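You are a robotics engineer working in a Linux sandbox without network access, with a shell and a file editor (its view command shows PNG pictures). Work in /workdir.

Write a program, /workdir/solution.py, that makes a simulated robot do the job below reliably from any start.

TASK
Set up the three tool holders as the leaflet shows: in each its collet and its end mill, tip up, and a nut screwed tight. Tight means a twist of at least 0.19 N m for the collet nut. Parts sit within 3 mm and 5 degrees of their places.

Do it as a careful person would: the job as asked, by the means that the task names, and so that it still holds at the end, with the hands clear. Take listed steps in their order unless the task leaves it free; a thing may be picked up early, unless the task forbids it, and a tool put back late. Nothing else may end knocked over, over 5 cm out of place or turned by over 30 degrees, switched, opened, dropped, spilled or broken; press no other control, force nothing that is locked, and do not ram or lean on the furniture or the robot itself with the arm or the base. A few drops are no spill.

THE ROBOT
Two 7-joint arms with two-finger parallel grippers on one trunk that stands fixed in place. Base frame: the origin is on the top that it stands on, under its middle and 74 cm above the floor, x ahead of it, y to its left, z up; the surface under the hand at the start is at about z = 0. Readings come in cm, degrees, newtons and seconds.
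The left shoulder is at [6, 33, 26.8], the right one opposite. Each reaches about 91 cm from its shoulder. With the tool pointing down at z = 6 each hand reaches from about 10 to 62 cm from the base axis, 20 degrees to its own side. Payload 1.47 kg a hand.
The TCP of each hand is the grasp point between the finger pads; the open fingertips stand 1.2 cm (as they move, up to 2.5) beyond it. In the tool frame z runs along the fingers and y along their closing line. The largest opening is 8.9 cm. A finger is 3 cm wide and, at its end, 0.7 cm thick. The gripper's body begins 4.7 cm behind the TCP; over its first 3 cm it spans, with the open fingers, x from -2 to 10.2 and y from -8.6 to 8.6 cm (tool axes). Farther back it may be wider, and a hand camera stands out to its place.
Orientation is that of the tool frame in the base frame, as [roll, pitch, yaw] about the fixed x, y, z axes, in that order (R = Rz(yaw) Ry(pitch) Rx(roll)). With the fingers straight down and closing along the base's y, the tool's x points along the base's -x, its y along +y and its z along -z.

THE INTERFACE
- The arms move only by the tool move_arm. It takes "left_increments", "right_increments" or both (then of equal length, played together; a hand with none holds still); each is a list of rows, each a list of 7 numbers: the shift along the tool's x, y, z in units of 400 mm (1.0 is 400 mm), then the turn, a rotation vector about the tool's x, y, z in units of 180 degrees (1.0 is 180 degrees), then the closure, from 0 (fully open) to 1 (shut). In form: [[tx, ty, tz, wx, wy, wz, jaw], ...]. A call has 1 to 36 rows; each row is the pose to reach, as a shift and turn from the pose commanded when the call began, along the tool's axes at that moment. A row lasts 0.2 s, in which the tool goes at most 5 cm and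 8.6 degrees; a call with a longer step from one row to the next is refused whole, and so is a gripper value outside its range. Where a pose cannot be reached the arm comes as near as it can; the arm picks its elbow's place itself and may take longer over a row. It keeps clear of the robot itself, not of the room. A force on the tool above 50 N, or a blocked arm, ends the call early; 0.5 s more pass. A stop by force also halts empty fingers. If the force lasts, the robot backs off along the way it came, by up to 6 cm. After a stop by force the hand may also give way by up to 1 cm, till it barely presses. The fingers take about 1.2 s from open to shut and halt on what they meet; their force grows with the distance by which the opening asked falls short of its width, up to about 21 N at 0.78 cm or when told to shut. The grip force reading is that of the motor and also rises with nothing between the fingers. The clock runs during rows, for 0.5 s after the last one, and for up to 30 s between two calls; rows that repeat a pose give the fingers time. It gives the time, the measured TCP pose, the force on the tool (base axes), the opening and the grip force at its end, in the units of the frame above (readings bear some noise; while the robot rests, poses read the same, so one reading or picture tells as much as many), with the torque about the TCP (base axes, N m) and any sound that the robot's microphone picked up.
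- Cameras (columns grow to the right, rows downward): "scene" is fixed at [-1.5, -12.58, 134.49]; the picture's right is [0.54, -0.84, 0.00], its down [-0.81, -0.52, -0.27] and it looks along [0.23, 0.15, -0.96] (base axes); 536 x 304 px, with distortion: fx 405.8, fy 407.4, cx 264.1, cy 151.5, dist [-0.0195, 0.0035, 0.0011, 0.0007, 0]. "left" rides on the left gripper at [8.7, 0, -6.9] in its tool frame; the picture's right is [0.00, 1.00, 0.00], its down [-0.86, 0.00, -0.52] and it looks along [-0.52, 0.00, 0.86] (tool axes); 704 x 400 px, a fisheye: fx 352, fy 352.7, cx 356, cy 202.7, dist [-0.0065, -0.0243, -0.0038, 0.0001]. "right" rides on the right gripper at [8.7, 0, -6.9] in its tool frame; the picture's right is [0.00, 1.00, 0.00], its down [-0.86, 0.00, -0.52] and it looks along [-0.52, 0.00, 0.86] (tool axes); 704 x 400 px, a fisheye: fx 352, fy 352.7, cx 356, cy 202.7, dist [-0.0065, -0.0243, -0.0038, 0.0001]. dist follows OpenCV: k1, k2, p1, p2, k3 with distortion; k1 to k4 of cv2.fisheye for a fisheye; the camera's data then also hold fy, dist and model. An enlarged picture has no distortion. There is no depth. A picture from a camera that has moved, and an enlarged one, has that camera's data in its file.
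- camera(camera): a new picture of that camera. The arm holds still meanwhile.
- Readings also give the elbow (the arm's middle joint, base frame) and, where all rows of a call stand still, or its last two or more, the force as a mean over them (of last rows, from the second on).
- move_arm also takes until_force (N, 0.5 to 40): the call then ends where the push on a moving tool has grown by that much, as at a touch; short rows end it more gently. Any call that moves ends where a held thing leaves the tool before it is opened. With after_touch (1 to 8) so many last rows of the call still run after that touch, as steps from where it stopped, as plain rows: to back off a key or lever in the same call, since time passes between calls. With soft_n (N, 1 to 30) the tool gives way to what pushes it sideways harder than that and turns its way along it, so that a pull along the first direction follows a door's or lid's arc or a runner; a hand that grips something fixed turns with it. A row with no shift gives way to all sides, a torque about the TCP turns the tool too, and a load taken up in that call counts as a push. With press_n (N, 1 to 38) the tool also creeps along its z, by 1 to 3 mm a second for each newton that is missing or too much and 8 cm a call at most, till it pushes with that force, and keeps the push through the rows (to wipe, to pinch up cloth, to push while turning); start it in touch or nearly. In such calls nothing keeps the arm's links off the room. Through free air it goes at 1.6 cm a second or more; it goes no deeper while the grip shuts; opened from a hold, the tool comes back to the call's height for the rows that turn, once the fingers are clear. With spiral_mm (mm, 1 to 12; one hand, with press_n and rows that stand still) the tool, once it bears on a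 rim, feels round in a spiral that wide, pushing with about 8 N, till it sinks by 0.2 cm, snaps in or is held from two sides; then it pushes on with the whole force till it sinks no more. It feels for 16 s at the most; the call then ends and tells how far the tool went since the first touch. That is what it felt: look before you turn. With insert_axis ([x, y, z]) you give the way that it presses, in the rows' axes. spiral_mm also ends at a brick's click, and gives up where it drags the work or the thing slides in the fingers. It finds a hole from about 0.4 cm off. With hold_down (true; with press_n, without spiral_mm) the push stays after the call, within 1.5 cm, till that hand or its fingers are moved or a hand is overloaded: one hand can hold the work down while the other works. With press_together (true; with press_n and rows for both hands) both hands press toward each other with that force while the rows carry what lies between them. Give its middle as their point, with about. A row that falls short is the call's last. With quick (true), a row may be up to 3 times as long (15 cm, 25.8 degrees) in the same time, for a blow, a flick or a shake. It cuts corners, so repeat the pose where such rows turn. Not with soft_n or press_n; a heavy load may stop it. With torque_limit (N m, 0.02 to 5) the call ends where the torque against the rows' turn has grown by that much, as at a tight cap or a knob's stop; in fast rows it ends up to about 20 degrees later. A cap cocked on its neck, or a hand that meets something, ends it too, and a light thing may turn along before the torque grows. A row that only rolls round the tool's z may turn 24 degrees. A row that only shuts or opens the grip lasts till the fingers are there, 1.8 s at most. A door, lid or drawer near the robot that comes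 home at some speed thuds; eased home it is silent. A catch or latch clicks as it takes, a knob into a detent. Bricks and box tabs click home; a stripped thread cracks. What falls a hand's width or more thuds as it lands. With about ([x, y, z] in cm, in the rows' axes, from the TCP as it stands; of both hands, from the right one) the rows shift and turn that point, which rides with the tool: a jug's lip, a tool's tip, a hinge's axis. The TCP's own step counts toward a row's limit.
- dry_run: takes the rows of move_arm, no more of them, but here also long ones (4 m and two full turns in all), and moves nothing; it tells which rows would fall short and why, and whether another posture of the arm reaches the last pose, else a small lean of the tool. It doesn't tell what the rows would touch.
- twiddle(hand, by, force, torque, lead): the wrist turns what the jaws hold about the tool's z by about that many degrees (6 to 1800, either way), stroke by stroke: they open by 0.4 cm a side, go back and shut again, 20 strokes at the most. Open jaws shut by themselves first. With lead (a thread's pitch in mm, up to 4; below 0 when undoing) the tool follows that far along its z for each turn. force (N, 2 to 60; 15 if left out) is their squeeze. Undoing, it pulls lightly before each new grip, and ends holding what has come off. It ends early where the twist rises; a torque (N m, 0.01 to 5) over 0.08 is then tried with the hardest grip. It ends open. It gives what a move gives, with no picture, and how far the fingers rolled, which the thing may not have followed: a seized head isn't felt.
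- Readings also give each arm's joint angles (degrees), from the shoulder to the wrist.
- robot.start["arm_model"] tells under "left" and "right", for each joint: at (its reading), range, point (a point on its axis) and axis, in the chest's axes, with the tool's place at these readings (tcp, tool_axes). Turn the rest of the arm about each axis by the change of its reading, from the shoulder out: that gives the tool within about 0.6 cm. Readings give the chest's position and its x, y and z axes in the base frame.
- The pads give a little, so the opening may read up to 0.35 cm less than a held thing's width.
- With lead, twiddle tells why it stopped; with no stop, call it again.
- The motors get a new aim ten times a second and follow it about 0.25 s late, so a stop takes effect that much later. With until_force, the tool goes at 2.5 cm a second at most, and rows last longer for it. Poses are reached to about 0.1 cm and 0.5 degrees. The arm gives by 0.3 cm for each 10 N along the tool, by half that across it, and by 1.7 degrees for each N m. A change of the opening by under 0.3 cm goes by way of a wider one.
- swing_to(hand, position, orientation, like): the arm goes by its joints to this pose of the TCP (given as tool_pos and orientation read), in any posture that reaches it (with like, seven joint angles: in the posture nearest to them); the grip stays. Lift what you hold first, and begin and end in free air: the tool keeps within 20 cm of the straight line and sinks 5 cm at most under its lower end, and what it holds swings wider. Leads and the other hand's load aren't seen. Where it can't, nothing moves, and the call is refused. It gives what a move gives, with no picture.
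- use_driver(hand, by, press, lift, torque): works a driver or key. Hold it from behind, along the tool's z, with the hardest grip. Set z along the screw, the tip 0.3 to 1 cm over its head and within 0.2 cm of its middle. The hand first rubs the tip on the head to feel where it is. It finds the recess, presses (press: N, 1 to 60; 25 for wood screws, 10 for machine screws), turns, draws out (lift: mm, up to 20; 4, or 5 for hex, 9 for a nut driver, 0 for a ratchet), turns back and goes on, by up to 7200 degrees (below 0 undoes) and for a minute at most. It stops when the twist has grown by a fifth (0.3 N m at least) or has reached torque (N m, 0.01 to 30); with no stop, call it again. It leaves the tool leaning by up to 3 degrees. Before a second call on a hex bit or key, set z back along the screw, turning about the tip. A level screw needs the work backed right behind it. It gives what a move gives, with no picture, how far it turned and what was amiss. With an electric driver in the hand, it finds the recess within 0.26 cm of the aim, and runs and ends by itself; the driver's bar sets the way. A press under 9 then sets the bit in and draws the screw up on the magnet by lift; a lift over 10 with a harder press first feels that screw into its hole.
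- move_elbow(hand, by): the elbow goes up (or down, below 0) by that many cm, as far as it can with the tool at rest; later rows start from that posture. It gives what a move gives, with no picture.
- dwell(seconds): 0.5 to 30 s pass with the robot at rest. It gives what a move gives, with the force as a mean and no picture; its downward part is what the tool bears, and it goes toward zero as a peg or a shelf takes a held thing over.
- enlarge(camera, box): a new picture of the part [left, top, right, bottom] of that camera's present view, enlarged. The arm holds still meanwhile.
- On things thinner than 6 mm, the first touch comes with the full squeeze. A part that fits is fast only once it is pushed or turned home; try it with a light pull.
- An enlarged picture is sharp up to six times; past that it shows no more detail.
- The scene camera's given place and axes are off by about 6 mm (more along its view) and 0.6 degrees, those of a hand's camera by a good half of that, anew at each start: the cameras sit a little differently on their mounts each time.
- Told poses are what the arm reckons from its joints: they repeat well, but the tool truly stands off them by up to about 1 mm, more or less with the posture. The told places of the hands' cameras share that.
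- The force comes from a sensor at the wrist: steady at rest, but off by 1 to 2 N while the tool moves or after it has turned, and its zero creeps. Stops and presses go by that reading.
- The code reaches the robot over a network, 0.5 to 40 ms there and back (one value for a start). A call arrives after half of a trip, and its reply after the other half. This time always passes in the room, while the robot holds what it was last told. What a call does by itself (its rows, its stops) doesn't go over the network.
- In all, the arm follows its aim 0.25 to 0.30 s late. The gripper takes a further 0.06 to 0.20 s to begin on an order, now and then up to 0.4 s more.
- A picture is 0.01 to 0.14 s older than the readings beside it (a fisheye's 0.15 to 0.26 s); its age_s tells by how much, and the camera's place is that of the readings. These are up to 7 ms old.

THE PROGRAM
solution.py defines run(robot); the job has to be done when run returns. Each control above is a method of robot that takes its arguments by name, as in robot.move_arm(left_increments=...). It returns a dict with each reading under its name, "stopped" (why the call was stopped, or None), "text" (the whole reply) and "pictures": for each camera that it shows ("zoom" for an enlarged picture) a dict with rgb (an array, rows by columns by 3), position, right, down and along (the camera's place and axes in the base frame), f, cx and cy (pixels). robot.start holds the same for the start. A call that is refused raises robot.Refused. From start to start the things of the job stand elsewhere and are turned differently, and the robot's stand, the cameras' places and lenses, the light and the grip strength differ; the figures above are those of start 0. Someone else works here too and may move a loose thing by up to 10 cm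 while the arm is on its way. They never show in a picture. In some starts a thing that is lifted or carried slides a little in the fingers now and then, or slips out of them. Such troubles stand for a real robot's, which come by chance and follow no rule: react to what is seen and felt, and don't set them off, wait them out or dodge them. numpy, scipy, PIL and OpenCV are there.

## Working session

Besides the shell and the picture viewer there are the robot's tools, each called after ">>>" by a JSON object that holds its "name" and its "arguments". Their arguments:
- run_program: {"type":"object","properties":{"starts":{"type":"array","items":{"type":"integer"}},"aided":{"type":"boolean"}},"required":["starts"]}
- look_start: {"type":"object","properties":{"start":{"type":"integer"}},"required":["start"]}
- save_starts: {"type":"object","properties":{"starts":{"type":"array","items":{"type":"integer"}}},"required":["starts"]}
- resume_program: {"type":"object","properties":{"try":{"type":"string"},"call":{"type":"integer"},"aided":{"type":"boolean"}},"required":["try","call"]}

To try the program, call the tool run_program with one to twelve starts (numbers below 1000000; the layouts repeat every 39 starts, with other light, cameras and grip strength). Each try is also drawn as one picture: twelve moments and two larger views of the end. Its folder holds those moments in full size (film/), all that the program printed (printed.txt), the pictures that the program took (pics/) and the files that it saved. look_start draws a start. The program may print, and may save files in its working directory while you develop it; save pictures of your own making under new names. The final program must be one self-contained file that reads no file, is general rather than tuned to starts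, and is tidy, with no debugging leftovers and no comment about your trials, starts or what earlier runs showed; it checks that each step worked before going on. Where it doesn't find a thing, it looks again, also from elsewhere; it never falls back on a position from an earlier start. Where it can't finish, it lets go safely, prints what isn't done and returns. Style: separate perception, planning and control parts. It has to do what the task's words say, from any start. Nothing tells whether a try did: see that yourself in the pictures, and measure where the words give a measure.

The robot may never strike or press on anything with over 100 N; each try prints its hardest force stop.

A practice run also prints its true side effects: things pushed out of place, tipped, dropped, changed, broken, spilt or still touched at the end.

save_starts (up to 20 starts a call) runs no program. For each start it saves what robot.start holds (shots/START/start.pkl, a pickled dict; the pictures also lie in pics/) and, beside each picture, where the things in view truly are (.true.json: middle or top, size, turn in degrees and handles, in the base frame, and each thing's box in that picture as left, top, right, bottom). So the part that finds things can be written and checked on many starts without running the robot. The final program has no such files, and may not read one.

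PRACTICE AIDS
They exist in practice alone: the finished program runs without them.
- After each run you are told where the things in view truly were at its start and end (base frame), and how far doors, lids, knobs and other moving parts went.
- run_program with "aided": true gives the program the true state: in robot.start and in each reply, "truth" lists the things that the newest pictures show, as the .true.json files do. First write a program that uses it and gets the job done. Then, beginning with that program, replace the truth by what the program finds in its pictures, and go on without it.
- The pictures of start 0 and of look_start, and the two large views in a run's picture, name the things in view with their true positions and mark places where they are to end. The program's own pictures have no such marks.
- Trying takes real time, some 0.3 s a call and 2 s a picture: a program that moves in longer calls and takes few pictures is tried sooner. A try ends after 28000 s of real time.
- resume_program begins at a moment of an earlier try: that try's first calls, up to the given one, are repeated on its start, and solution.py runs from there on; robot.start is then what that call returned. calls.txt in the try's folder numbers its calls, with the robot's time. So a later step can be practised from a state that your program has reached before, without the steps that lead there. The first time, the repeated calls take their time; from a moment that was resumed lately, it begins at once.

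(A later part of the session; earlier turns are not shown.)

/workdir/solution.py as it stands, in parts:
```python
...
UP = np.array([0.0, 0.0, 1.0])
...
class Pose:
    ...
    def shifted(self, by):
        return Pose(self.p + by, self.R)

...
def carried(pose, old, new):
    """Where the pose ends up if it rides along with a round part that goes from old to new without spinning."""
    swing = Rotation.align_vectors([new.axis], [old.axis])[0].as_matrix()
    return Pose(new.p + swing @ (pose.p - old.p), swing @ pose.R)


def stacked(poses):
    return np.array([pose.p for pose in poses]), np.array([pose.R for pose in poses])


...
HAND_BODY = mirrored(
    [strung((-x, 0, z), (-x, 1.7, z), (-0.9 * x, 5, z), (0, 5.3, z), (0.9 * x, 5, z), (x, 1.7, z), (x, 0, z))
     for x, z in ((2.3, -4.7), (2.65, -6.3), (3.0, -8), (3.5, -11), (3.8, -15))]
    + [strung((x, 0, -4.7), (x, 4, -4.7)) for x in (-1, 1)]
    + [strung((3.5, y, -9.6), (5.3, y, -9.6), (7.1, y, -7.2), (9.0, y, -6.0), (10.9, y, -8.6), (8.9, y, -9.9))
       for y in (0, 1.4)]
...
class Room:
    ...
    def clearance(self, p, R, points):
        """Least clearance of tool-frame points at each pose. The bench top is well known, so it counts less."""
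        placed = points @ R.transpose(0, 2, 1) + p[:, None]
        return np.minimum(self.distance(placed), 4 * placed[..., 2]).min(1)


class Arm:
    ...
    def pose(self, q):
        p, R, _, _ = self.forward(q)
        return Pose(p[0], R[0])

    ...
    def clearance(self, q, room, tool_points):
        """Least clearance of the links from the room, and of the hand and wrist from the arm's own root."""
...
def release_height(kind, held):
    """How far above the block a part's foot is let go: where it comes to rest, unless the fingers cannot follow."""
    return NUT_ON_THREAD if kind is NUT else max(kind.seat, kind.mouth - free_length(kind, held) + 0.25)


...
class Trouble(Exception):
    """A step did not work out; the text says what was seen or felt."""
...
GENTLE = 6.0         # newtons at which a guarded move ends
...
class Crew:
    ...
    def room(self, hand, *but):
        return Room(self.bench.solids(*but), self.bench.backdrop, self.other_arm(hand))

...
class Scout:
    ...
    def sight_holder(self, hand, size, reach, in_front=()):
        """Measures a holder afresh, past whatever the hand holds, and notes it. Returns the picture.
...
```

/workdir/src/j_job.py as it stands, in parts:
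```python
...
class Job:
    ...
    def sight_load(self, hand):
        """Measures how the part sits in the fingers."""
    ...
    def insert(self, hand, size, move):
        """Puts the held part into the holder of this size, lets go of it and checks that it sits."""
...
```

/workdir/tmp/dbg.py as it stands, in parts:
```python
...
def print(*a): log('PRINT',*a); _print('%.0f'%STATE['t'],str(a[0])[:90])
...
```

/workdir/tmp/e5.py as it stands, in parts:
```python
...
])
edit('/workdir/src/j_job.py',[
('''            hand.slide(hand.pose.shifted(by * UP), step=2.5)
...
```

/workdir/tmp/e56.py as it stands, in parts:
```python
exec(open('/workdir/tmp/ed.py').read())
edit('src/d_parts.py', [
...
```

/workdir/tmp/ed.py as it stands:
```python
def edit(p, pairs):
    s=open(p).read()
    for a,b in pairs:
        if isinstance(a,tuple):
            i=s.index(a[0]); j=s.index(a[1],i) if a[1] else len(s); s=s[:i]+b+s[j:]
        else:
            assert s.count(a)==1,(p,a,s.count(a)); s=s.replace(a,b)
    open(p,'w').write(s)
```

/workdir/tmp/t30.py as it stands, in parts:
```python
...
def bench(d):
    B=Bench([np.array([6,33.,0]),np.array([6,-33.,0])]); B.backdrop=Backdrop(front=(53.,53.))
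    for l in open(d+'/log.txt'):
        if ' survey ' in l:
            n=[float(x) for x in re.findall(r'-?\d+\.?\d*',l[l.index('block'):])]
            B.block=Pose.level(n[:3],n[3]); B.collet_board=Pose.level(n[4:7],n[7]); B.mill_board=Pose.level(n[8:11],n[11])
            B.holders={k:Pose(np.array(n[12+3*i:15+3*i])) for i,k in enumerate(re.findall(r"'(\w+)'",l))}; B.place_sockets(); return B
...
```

```bash
cd /workdir; cat src/i_crew.py
```

```text
# ======================================================================================
# Control: getting about, and looking for things
# ======================================================================================

class Crew:
    """Takes the two hands about the bench. One works while the other waits at its own side."""

    def __init__(self, robot):
        self.hands = [Hand(robot, side) for side in ("left", "right")]
        self.bench = Bench([hand.arm.shoulder * [1, 1, 0] for hand in self.hands])
        empty = Room([], Backdrop(), [])
        self.waiting = {hand: Pathfinder(hand.arm, empty, hand.bulk()).posture([stations(hand.arm)[0][-1]])
                        for hand in self.hands}

    def other(self, hand):
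        return self.hands[1 - self.hands.index(hand)]

    def nearest_first(self, point):
        return sorted(self.hands, key=lambda hand: np.linalg.norm(point - hand.arm.shoulder))

    def other_arm(self, hand):
        """The bulk of the other arm where it waits."""
        other = self.other(hand)
        return other.arm.bulk(self.waiting[other])

    def room(self, hand, *but):
        return Room(self.bench.solids(*but), self.bench.backdrop, self.other_arm(hand))

    def _swing(self, hand, goal):
        other = self.other(hand)
        room = Room(self.bench.solids(), self.bench.backdrop, other.arm.bulk(other.q))
        for _ in range(3):
            route = Pathfinder(hand.arm, room, hand.bulk()).route(hand.q, goal)
            why = next(filter(None, (hand.swing(q) for q in route)), None) if route else "no clear way is found"
            hand.check_hold()
            if why is None:
                return
            hand.slide(hand.pose.shifted(np.clip(32 - hand.pose.p[2], 0, 5) * UP), until_force=GENTLE)
        raise Trouble(f"the {hand.side} hand does not get there: {why}")

    def send_aside(self, hand):
        if np.abs(hand.q - self.waiting[hand]).max() > 0.2:
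            self._swing(hand, self.waiting[hand])

    def travel(self, hand, q):
        self.send_aside(self.other(hand))
        self._swing(hand, q)

    def go(self, hand, poses):
        """Takes the hand to the first of the poses that suits it. Returns whether it got there."""
        q = Pathfinder(hand.arm, self.room(hand), hand.bulk()).posture(poses)
        if q is None:
            return False
        try:
            self.travel(hand, q)
        except Trouble:
            return False
        return True


class Scout:
    """Keeps the knowledge of the bench up to date with the hands' cameras."""

    def __init__(self, crew):
        self.crew, self.bench = crew, crew.bench
        self.refuted = []       # places where a part was believed to be and was not
        self.last_seen = None   # where the search for a lost part begins

    def survey(self):
        """Looks over the whole bench and finds the block, the holders and the boards anew."""
        bench, wides = self.bench, []
        for rank in range(3):
            for hand in self.crew.hands[::-1]:
                wides += [hand.look() for pose in stations(hand.arm)[rank] if self.crew.go(hand, [pose])]
            block = find_block(wides) if wides else None
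            if block:
                bench.block, (bench.collet_board, bench.mill_board) = block, find_boards(wides)
                bench.place_sockets()
                bench.bare[:] = False
                for wide in wides:
                    bench.note_bare(wide)
                bench.find_backdrop()
                if self.find_holders():
                    return
        raise Trouble("the setting block with its holders is not found")

    def find_holders(self):
        """Measures the holders and tells their sizes by their rings. Returns whether all three were found."""
        bench = self.bench
        for hand in self.crew.hands:
            side = np.sign(hand.arm.shoulder[1])
            if not self.crew.go(hand, [gaze(bench.block.p[0], bench.block.p[1] - 5 * side, 90 * side)]):
                continue
            holders, misfits = [], []
            fitted = [body for size in bench.holders for body in bench.stack(size)[1:]]
            for site in bench.block.apply(HOLDER_SITES):
                view = hand.zoom(site + 3 * UP, 6.5)
                pose, score = locate([view], HOLDER, Pose(site), 1.6, 0.1, fitted)
                if score > FAIR_MATCH * 0.7:
                    holders.append(Pose(view.in_line_with(pose.p, BLOCK_TOP)))
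                    misfits.append(holder_size(view, pose, fitted))
            if len(holders) == 3:
                sizes = min(itertools.permutations(SIZES), key=lambda sizes: sum(m[s] for m, s in zip(misfits, sizes)))
                bench.holders = dict(zip(sizes, holders))
                bench.block = block_from_holders(holders, bench.block)
                return True
        return False

    def calibrate(self, hand):
        """Finds how a hand's camera sits on its mount, by looking at a holder with the hand turned three ways."""
        side = np.sign(hand.arm.shoulder[1])
        for size in sorted(SIZES, key=lambda size: np.linalg.norm(self.bench.holders[size].p - [30, 10 * side, 0])):
            holder, views, seen = self.bench.holders[size], [], []
            for yaw in side * np.array([150, 45, -60]):
                if self.crew.go(hand, [Pose(holder.at(15.0), pointing_down(yaw + by)) for by in (0, -20, 20)]):
                    view = hand.zoom(holder.at(3), 5.5)
                    pose, score = locate([view], HOLDER, holder, 1.4, 1.0, [])
                    if score > FAIR_MATCH:
                        views.append(view)
                        seen.append(pose)
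            if len(views) == 3:
                hand.mount_error, self.bench.holders[size] = fit_mount(views, seen)
                return
        raise Trouble(f"the {hand.side} camera cannot be calibrated")

    def review(self, hand, kinds):
        """Takes a wide picture and notes the parts of these kinds that plainly stand there. Returns the other spots."""
        bench, wide = self.bench, hand.look()
        bench.note_bare(wide)

        def is_near(point):
            return np.linalg.norm((point - wide.camera.p)[:2]) < 0.62 * (wide.camera.p - point)[2] + 3 \
                and wide.shows(point[None], [(BLOCK, bench.block)], 25)[0]

        for size, site in list(bench.sockets.items()):
            if MILLS[size] in kinds and not bench.loose(MILLS[size]) and is_near(site + 3 * UP):
                self.look_at_socket(hand, size, site)
        kinds, looked_at = [kind for kind in dict.fromkeys(kinds) if kind.sort != "end mill"], []
        while True:
            strange = bench.strange(wide)
            spots = [spot for spot in bench.spots(wide, strange) if is_near(spot.point)]
            point = next((spot.point for spot in spots
                          if spot.sure > 0.3 and spot.margin > 1.3 and not is_among(spot.point, looked_at)), None)
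            if point is None or not kinds or len(looked_at) > 6:
                return spots
            looked_at.append(point)
            self.identify([Glimpse(hand.zoom(point, 5.5), wide, strange)], point, kinds, STANDING, 0.9)

    def identify(self, glimpses, point, kinds, tiers, needed):
        bench = self.bench
        part, evidence = recognise(glimpses, point, bench.floor(point), kinds, tiers, bench.in_front())
        if evidence > needed + 0.2 * is_among(part.middle, self.refuted):
            bench.note(part)

    def scrutinise(self, point, kinds, needed):
        """Looks at a spot from two sides, for a part of one of the kinds that lies there in any way."""
        bench, glimpses, bearings = self.bench, [], []
        rim, in_front = point + circle(1.5, -1.0, 8), bench.in_front()

        def hidden(way):
            eye = gaze(*(point + way[0] * heading(way[1]))[:2], 0).apply(CAMERA_MOUNT.p)
            return sum(body.hides(at.inverse().apply(rim), at.inverse().apply(eye)).mean() for body, at in in_front)

        ways = sorted(itertools.product((14, 7), range(0, 360, 45)), key=hidden)
        for hand, (aside, angle) in itertools.product(self.crew.nearest_first(point), ways):
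            if all(heading(angle) @ heading(other) < 0.1 for other in bearings):
                x, y, _ = point + aside * heading(angle)
                if self.crew.go(hand, [gaze(x, y, angle + by) for by in (180, 135, 225, 90, 270)]):
                    wide = hand.look()
                    glimpses.append(Glimpse(hand.zoom(point, 6.5), wide, bench.strange(wide)))
                    bearings.append(angle)
            if len(glimpses) == 2:
                self.identify(glimpses, point, kinds, ANY_WAY, needed)
                return

    def look_at_socket(self, hand, size, site):
        bench, view = self.bench, hand.zoom(site + 3 * UP, 5.5)
        part = locate_loose(view, Part(MILLS[size], Pose(site), 0.0, True), 2.0, BOARD_TOP, bench.in_front())
        if part.match > FAIR_MATCH and fills_socket(view, part):
            bench.note(part)
        else:
            bench.out_of_socket.add(MILLS[size])

    def viewpoints(self, rank):
        """Hands, each with poses of which one will do: first over the place of the last trouble, then the stations."""
        near = np.zeros(3) if self.last_seen is None else self.last_seen
        hands = self.crew.nearest_first(near)
        if rank == 0 and self.last_seen is not None:
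            yield hands[0], [gaze(max(near[0], 12) + by, near[1], yaw) for by in (0, 6) for yaw in range(0, 360, 45)]
        for hand in hands:
            for pose in sorted(stations(hand.arm)[rank], key=lambda pose: np.linalg.norm(pose.p - near)):
                yield hand, [pose]

    def search(self, kinds, missing, ranks):
        """Goes from station to station, ever less choosy, till missing() names no more kinds.

        Parts of any of the kinds are noted on the way. Returns whether none is missing.
        """
        def may_be(kind, spot, rank):
            if kind.sort == "end mill":
                return rank > 0 or kind in self.bench.out_of_socket
            return spot.sure > 0.3

        for rank in ranks:
            (margin, needed), tried = ((3.0, 0.64), (1.3, 0.58), (-1.5, 0.52))[rank], []
            for hand, poses in self.viewpoints(rank):
                if not missing():
                    return True
                for spot in self.review(hand, kinds) if self.crew.go(hand, poses) else ():
                    sought = [kind for kind in missing() if may_be(kind, spot, rank)]
                    if sought and spot.margin > margin and not is_among(spot.point, tried):
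                        tried.append(spot.point)
                        self.scrutinise(spot.point, sought, needed)
        return not missing()

    def confirm(self, hand, part, reach):
        """Measures a part afresh from where the hand is, and notes it."""
        bench = self.bench
        bench.forget(part)
        view = hand.zoom(part.middle, max(part.shape.radius, part.shape.height / 2) + reach + 1.0)
        floor, in_front = bench.floor(part.middle), bench.in_front()
        seen = right_way_up(view, locate_loose(view, part, reach, floor, in_front), floor, in_front)
        needed = FAIR_MATCH * (0.75 if 45 < part.pose.tilt < 135 else 1.0)   # a lying part mirrors the bench
        if seen.match < needed or (seen.in_socket and not fills_socket(view, seen)):
            self.refuted.append(part.middle)
            raise Trouble("it is not seen where it was")
        if seen.kind.sort == "collet":
            seen = replace(seen, kind=which_collet([view], seen.pose, in_front))
        bench.note(seen)
        if seen.kind is not part.kind:
            raise Trouble(f"what lies there is the {seen.kind.name}")
        if angle_between(seen.pose.axis, part.pose.axis) > 30:
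            raise Trouble("it lies another way round")
        return seen

    def sight_fitted(self, hand, kind, size):
        """The part of this kind as it sits in or on the holder under the hand; None if it is not there."""
        expected = kind.shape, self.bench.holders[size].shifted(rest_height(kind) * UP)
        view, stack = self.sight_holder(hand, size, 0.4, [expected]), self.bench.stack(size)
        return locate_fitted(view, kind, stack[:1 + steps(size).index(kind)], self.bench.in_front(size))

    def examine(self, hand, kind, size):
        """Notes a part as fitted if it sits properly in the holder, or as loose if it is only perched on it."""
        part = self.sight_fitted(hand, kind, size)
        if part and is_seated(part, self.bench.holders[size]):
            self.bench.fitted[size].append(kind)
        elif part:
            self.bench.note(part)

    def inspect(self, kind):
        """Goes to see whether a part of this kind has come to rest in a holder that is waiting for one."""
        for size, holder in list(self.bench.holders.items()):
            if steps(size)[len(self.bench.fitted[size]):][:1] == [kind]:
                poses = [Pose(holder.at(17.0), pointing_down(yaw)) for yaw in range(0, 360, 30)]
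                for hand in self.crew.nearest_first(holder.p):
                    with suppress(Trouble):
                        if self.crew.go(hand, poses):
                            self.examine(hand, kind, size)
                            break

    def sight_holder(self, hand, size, reach, in_front=()):
        """Measures a holder afresh, past whatever the hand holds, and notes it. Returns the picture.

        A strongly tilted hand hides most of the holder; the last measurement then stands, or is only touched up.
        """
        bench = self.bench
        view = hand.zoom(bench.holders[size].at(4), 5.0 + reach)
        load = [(hand.kind.shape, view.tool * hand.held)] if hand.kind else []
        in_front = [*in_front, *load, *bench.in_front(size), *bench.stack(size)[1:]]
        guess = Pose(np.r_[bench.holders[size].p[:2], BLOCK_TOP])
        hidden = in_sight(view, HOLDER, guess) < 0.55
        pose, score = locate([view], HOLDER, guess, 0.25 if hidden else reach, 0.1, in_front, 0.03)
        if score > FAIR_MATCH:
            bench.holders[size] = Pose(pose.p)
        elif not hidden:
            raise Displaced(f"the {size} holder is not where it was")
        return view
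```

```bash
cd /workdir; cat src/j_job.py
```

```text
# ======================================================================================
# Control: the job
# ======================================================================================

class Job:
    """Follows the leaflet: all collets, then all end mills, then the nuts."""

    def __init__(self, robot):
        self.crew = Crew(robot)
        self.bench, self.scout = self.crew.bench, Scout(self.crew)
        self.tight = set()

    def run(self):
        self.scout.survey()
        for hand in self.crew.hands:
            self.scout.calibrate(hand)
        self.scout.search(self.wanted(), self.missing, [0])
        for step in range(3):
            turns = list(SIZES)
            for size in turns:
                try:
                    self.fit(steps(size)[step], size)
                    if steps(size)[step] is NUT:
                        self.tighten(size)
                except Stuck:
                    if turns.count(size) > 1 or turns[-1] == size:
                        raise
                    turns.append(size)

    def wanted(self):
        """The kinds of the parts that are not yet fitted, one entry for each part."""
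        return [kind for size in SIZES for kind in steps(size) if kind not in self.bench.fitted[size]]

    def missing(self):
        """The kinds of the wanted parts whose place is not known."""
        wanted = self.wanted()
        return [kind for kind in dict.fromkeys(wanted) if len(self.bench.loose(kind)) < wanted.count(kind)]

    def find(self, kind):
        """Looks for the parts of this kind whose place is not known: in the holders, then all over the bench."""
        def missing():
            return [other for other in self.missing() if other is kind]
        if missing():
            self.scout.inspect(kind)
        if not self.scout.search(self.wanted(), missing, [0, 1]):
            self.scout.survey()
            if not self.scout.search(self.wanted(), missing, [2, 0]) and not self.bench.loose(kind):
                raise Stuck(f"the {kind.name} is not found")

    def planner(self, hand, part, size):
        return MovePlanner(self.bench, hand.arm, self.crew.other_arm(hand), part, size, hand.shunned)

    def plan(self, kind, size):
        """The best move for a part of this kind or, if there is none, one that takes a part beside it away; or None."""
        def planners(parts):
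            return [self.planner(hand, part, size) for part in parts for hand in self.crew.nearest_first(part.middle)]

        parts = sorted(self.bench.loose(kind), key=lambda part: part.pose.tilt - min(
            np.linalg.norm(part.middle - base) for base in self.bench.bases))
        beside = [other for other in self.bench.parts if other.kind.sort != "end mill"
                  and any(0 < np.linalg.norm(other.middle - part.middle) < 7 for part in parts)]
        return best_move(planners(parts)) or best_detour(planners(beside))

    def start_afresh(self):
        for hand in self.crew.hands:
            hand.shunned = []

    def fit(self, kind, size):
        """Gets a part into the holder of this size, whatever detours that takes."""
        self.start_afresh()
        dead_ends = 0
        for _ in range(16):
            if kind not in self.bench.fitted[size]:
                self.find(kind)
            if kind in self.bench.fitted[size]:
                return
            move = self.plan(kind, size)
            if move:
                self.carry_out(move, size)
                continue
            dead_ends += 1
            if dead_ends > 2:
                raise Stuck(f"no way is found to take the {kind.name} to its holder")
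            self.start_afresh()
            for part in self.bench.loose(kind):
                self.bench.forget(part)
        raise Stuck(f"the {kind.name} does not go into its holder")

    def carry_out(self, move, size):
        """Makes a move. If it goes wrong, the hand ends empty and up, and what lies round it is looked at."""
        hand, part, visit = next(hand for hand in self.crew.hands if hand.arm is move.arm), move.part, move.pick
        try:
            part = self.pick(hand, move)
            visit = move.put
            if move.place is None:
                self.insert(hand, size, move)
            else:
                self.set_down(hand, move.put, move.place, move.grip.opening, False)
        except Trouble as trouble:
            print(f"{part.kind.name}: {trouble}")
            self.scout.last_seen = (part.middle + hand.pose.p) / 2
            hand.shunned += [] if isinstance(trouble, Slip) else [visit.work]
            self.put_back(hand, part, size, move.grip.opening)
            hand.let_go(max(hand.width, move.grip.opening))
            self.rise(hand)
            self.scout.review(hand, self.wanted())
            if isinstance(trouble, Displaced):
                self.scout.survey()

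    def put_back(self, hand, part, size, opening):
        """Puts down what the hand still holds: where it was, or on a free place."""
        for _ in range(4):
            if not hand.holds():
                return
            self.rise(hand)
            way = self.planner(hand, part, size).way_out(Grip(hand.held, opening, 0.0))
            if way is None:
                break
            visit, place = way
            try:
                self.set_down(hand, visit, place, opening, part.in_socket and place is part.pose)
            except Trouble as trouble:
                print(f"{part.kind.name}: {trouble}")
                hand.shunned.append(visit.work)
        if hand.holds():
            hand.slide(hand.pose.shifted(-hand.pose.p[2] * UP), step=0.4, until_force=GENTLE / 2)

    def rise(self, hand):
        """Takes the hand straight up till it and its load are above everything."""
        lowest = hand.pose.apply(hand.bulk())[:, 2].min()
        by = max(self.bench.stack_top(size) for size in SIZES) + 1.5 - lowest
        if by > 0.5:
            hand.slide(hand.pose.shifted(by * UP), step=2.5, **{"until_force": 2 * GENTLE} if hand.holds() else {})

    def pick(self, hand, move):
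        """Takes a part up. Returns it as it last lay."""
        part, planned, grip = move.part, move.part.pose, move.grip
        self.crew.travel(hand, move.pick.q)
        hover = hand.pose
        hand.set_opening(grip.opening)
        if not hand.faces(part.middle):
            hand.slide(move.pick.work.shifted(LOOK_HEIGHT * UP), step=0.6, rest=3, until_force=GENTLE)
        part = self.scout.confirm(hand, part, 1.5)
        self.scout.review(hand, self.wanted())
        for height in (LOOK_HEIGHT, 0.0):
            work = carried(move.pick.work, planned, part.pose)
            if self.crew.room(hand, part).clearance(*stacked([work]), hand_points(grip.opening))[0] < 0.1:
                raise Trouble("it lies otherwise than planned for")
            if height:
                why = hand.slide(work.shifted(height * UP), step=2.0, rest=3)
                part = part if why else self.scout.confirm(hand, part, 0.5)
            else:
                along_pads = unit(UP - work.R[:, 1] * work.R[2, 1])
                why = hand.slide(work.shifted(4.5 * along_pads)) or hand.slide(work, step=0.6, until_force=GENTLE)
            if why:
                raise Trouble(f"the hand does not get down to it: {why}")
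        hand.set_opening(0.0)
        self.bench.forget(part)
        hand.kind, hand.held = part.kind, centred(part.kind, work.inverse() * part.pose)
        if not hand.holds():
            raise Trouble(f"the fingers stand at {hand.width:.1f} cm")
        why = hand.slide(work.shifted(3.0 * UP), step=0.6, until_force=2 * GENTLE) \
            or hand.slide(work.shifted((hover.p - work.p)[2] * UP), step=2.0)
        hand.check_hold()
        if why:
            raise Trouble(f"it does not come up: {why}")
        return part

    def sight_load(self, hand):
        """Measures how the part sits in the fingers."""
        kind = hand.kind
        if not is_endwise(hand.held):
            view = hand.zoom((hand.pose * hand.held).at(min(2.5, kind.shape.height / 2)), 4.2)
            held, score = locate_held(view, kind, hand.held)
            hand.held = held if score > FAIR_MATCH else hand.held
        hand.check_hold()

    def bring(self, hand, foot, **how):
        """Moves the held part straight to this pose. Returns why it stopped short, or None."""
        why = hand.slide(carried(hand.pose, hand.pose * hand.held, foot), **how)
        hand.check_hold()
        return why

    def set_down(self, hand, visit, place, opening, in_socket):
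        """Puts the held part down at a place on the bench."""
        kind = hand.kind
        self.crew.travel(hand, visit.q)
        self.sight_load(hand)
        why = self.bring(hand, place.shifted(3.5 * UP), step=0.8, rest=3, until_force=GENTLE)
        if not why:
            self.sight_load(hand)
            why = self.bring(hand, place.shifted(3.2 * UP)) \
                or self.bring(hand, place.shifted(-0.4 * UP), step=0.3, until_force=GENTLE / 2)
        pose = hand.pose * hand.held
        if pose.p[2] - place.p[2] > (2.0 if in_socket else 0.9):
            raise Trouble(f"it does not get down to the bench: {why}")
        self.bench.note(Part(kind, place if in_socket else pose, FAIR_MATCH, in_socket))
        hand.let_go(opening)
        self.rise(hand)

    def insert(self, hand, size, move):
        """Puts the held part into the holder of this size, lets go of it and checks that it sits."""
        kind, bench = hand.kind, self.bench
        self.crew.travel(hand, move.put.q)
        self.sight_load(hand)
        self.scout.sight_holder(hand, size, 1.2)
        above_all = bench.stack_top(size) - BLOCK_TOP + 1.0
        heights = [above_all, kind.mouth + 1.0] if kind is NUT else [above_all]
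        for attempt in range(4):
            for height in heights[-1:] if attempt else heights:
                self.line_up(hand, size, height)
            if self.push_in(hand, size, feel=attempt > 0):
                break
            if hand.slide(hand.pose.shifted(0.6 * UP), step=0.3, until_force=GENTLE):
                break   # it resists a light pull, so it has caught after all
        else:
            raise Trouble("it is blocked at the holder's mouth")
        hand.let_go(move.grip.opening)
        lift = max(LOOK_HEIGHT, bench.stack_top(size) - hand.pose.p[2] + 3)
        hand.slide(hand.pose.shifted(lift * UP), step=1.5, rest=3)
        self.scout.examine(hand, kind, size)
        if kind not in bench.fitted[size]:
            raise Trouble("it is not seen to sit properly in the holder")
        self.rise(hand)

    def line_up(self, hand, size, height):
        """Brings the held part to this height over the holder, and centres it by sight."""
        why = self.bring(hand, self.bench.holders[size].shifted(height * UP), step=0.8, rest=3, until_force=GENTLE)
        if why:
            raise Trouble(f"it does not get to the holder: {why}")
        self.sight_load(hand)
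        self.scout.sight_holder(hand, size, 0.3)
        self.bring(hand, self.bench.holders[size].shifted(height * UP))

    def push_in(self, hand, size, feel):
        """Lowers the held part into the holder, if need be feeling for the way. Returns whether it got deep enough."""
        kind, holder = hand.kind, self.bench.holders[size]
        release = release_height(kind, hand.held)
        if release > kind.mouth - 0.45:
            raise Trouble("too little of it stands out of the fingers")

        def is_in():
            return (hand.pose * hand.held).p[2] - holder.p[2] < min(release + 0.45, kind.mouth - 0.15)

        beyond = 0.3 if release == rest_height(kind) else 0.0
        self.bring(hand, holder.shifted((release - beyond) * UP), step=0.3, until_force=GENTLE)
        if feel and not is_in():
            hand.feel_in()
            hand.check_hold()
        return is_in()

    def tighten(self, size):
        """Screws the nut on a holder down till it takes the torque."""
        self.start_afresh()
        grip = replace(min(side_grips(NUT, [0.75], 0, 0), key=lambda grip: grip.cost), opening=7.4)
        for _ in range(5):
            place, ways = self.bench.holders[size].shifted(NUT_ON_THREAD * UP), []
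            for hand in self.crew.hands:
                rise = LOOK_HEIGHT + 1, LOOK_HEIGHT + 2
                visit = plan_visit(hand.arm, self.crew.room(hand, size), NUT, grip, place, rise, hand.shunned)
                ways += [(visit, hand)] if visit else []
            if not ways:
                break
            visit, hand = min(ways, key=lambda way: way[0].cost + np.linalg.norm(way[1].pose.p - place.p) / 60)
            try:
                self.screw_down(hand, size, visit, grip)
                self.tight.add(size)
                self.rise(hand)
                return
            except Trouble as trouble:
                print(f"nut: {trouble}")
                hand.shunned.append(visit.work)
                hand.let_go(grip.opening)
                self.rise(hand)
                if isinstance(trouble, Displaced):
                    self.scout.survey()
        raise Stuck(f"the nut on the {size} holder does not come tight")

    def screw_down(self, hand, size, visit, grip):
        """Turns the nut by whole turns, following it down, and checks that it ends low and at the torque."""
        self.crew.travel(hand, visit.q)
        hand.set_opening(grip.opening)
        height, at_torque = self.nut_height(hand, size), False
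        for _ in range(6):
            place = self.bench.holders[size].shifted(max(height, NUT.seat + 0.1) * UP)
            work = carried(visit.work, visit.work * grip.held, place)
            why = hand.unwind(visit.q) or hand.slide(work.shifted(max(0.0, (hand.pose.p - work.p)[2]) * UP)) \
                or hand.slide(work, step=0.6, until_force=GENTLE)
            if why:
                raise Trouble(f"the hand does not get down to it: {why}")
            at_torque = hand.screw(360, TIGHT_TORQUE)
            if hand.stopped:
                break
            height -= THREAD_PITCH_MM / 10
        hand.set_opening(grip.opening)
        hand.slide(work.shifted((LOOK_HEIGHT + 1) * UP), step=1.5, rest=3)
        if not at_torque or self.nut_height(hand, size) > NUT.seat + 0.15:
            raise Trouble("it is not screwed home")

    def nut_height(self, hand, size):
        nut = self.scout.sight_fitted(hand, NUT, size)
        if nut is None:
            raise Trouble("it is not seen on the holder")
        return nut.pose.p[2] - self.bench.holders[size].p[2]

    def left_to_do(self):
        missing = [f"the {size} holder lacks its {kind.sort}"
                   for size in SIZES for kind in steps(size) if kind not in self.bench.fitted[size]]
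        return missing + [f"the nut of the {size} holder is not tight" for size in SIZES if size not in self.tight]

    def withdraw(self):
        for hand in self.crew.hands:
            try:
                self.crew.send_aside(hand)
            except Trouble as trouble:
                print(trouble)


def run(robot):
    job = Job(robot)
    try:
        job.run()
    except (Trouble, Stuck) as trouble:
        print(f"Giving up: {trouble}")
    job.withdraw()
    left = job.left_to_do()
    print("Not done: " + "; ".join(left) if left else "All three holders are set up and tight.")
```

```bash
cd /workdir; rm -rf tmp/src_v5; cp -r src tmp/src_v5; python - <<'EOF'
exec(open('/workdir/tmp/ed.py').read())
edit('/workdir/src/j_job.py', [
('''    def bring(self, hand, foot, **how):
''', '''    def check_room(self, hand, foot, *but):
        """Makes sure that the gripper has room if the part, as it now sits in the fingers, is brought to this pose."""
        work = carried(hand.pose, hand.pose * hand.held, foot)
        if self.crew.room(hand, *but).clearance(*stacked([work]), HAND_BODY)[0] < 0:
            raise Trouble("it sits in the fingers otherwise than planned for")

    def bring(self, hand, foot, **how):
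'''),
('''        self.sight_load(hand)
        why = self.bring(hand, place.shifted(3.5 * UP), step=0.8, rest=3, until_force=GENTLE)
''', '''        self.sight_load(hand)
        self.check_room(hand, place)
        why = self.bring(hand, place.shifted(3.5 * UP), step=0.8, rest=3, until_force=GENTLE)
'''),
('''        self.scout.sight_holder(hand, size, 1.2)
        above_all''', '''        self.scout.sight_holder(hand, size, 1.2)
        self.check_room(hand, bench.holders[size].shifted(release_height(kind, hand.held) * UP), size)
        above_all'''),
])
EOF
sh build.sh; cat src/*.py > solution.py; awk 'length>120' solution.py; python -m pyflakes solution.py 2>/dev/null | head; (cd /tmp && python -c "import sys; sys.path.insert(0,'/workdir'); import solution; print('ok')"); cp solution.py tmp/solution_029.py; cat tmp/ends.py; ls runs | tail -5
```

```text
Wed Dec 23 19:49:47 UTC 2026
ok
# the last close view of each holder, from the program's own pictures
import sys,glob,json,cv2,numpy as np,re
rows=[]
for d in sorted(glob.glob(f'/workdir/runs/{sys.argv[1]}_*')):
    calls=[l.split() for l in open(d+'/calls.txt')]
    calls=[c for c in calls if c and c[0].isdigit()]
    zs=sorted(glob.glob(d+'/pics/*_zoom.png'),key=lambda f:int(re.findall(r'(\d+)_zoom',f)[0]))
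    en=[i for i,c in enumerate(calls) if c[3].startswith('enlarge')]
    assert len(en)==len(zs),(len(en),len(zs))
    picks=[]
    for k,i in enumerate(en):
        prev=en[k-1] if k else 0
        if any(c[3].startswith('twiddle') for c in calls[prev:i]): picks.append(zs[k])
    ims=[cv2.resize(cv2.imread(f),(220,220),interpolation=cv2.INTER_AREA) for f in picks[-3:]]
    while len(ims)<3: ims.append(np.zeros((220,220,3),np.uint8))
    im=np.hstack(ims); cv2.putText(im,d.split('start')[1],(4,20),0,0.7,(0,0,255),2); rows.append(im)
while len(rows)%3: rows.append(np.zeros_like(rows[0]))
cv2.imwrite('/workdir/tmp/o.png',np.vstack([np.hstack(rows[i:i+3]) for i in range(0,len(rows),3)]))
028_start220
028_start221
028_start222
028_start223
029_start220
```

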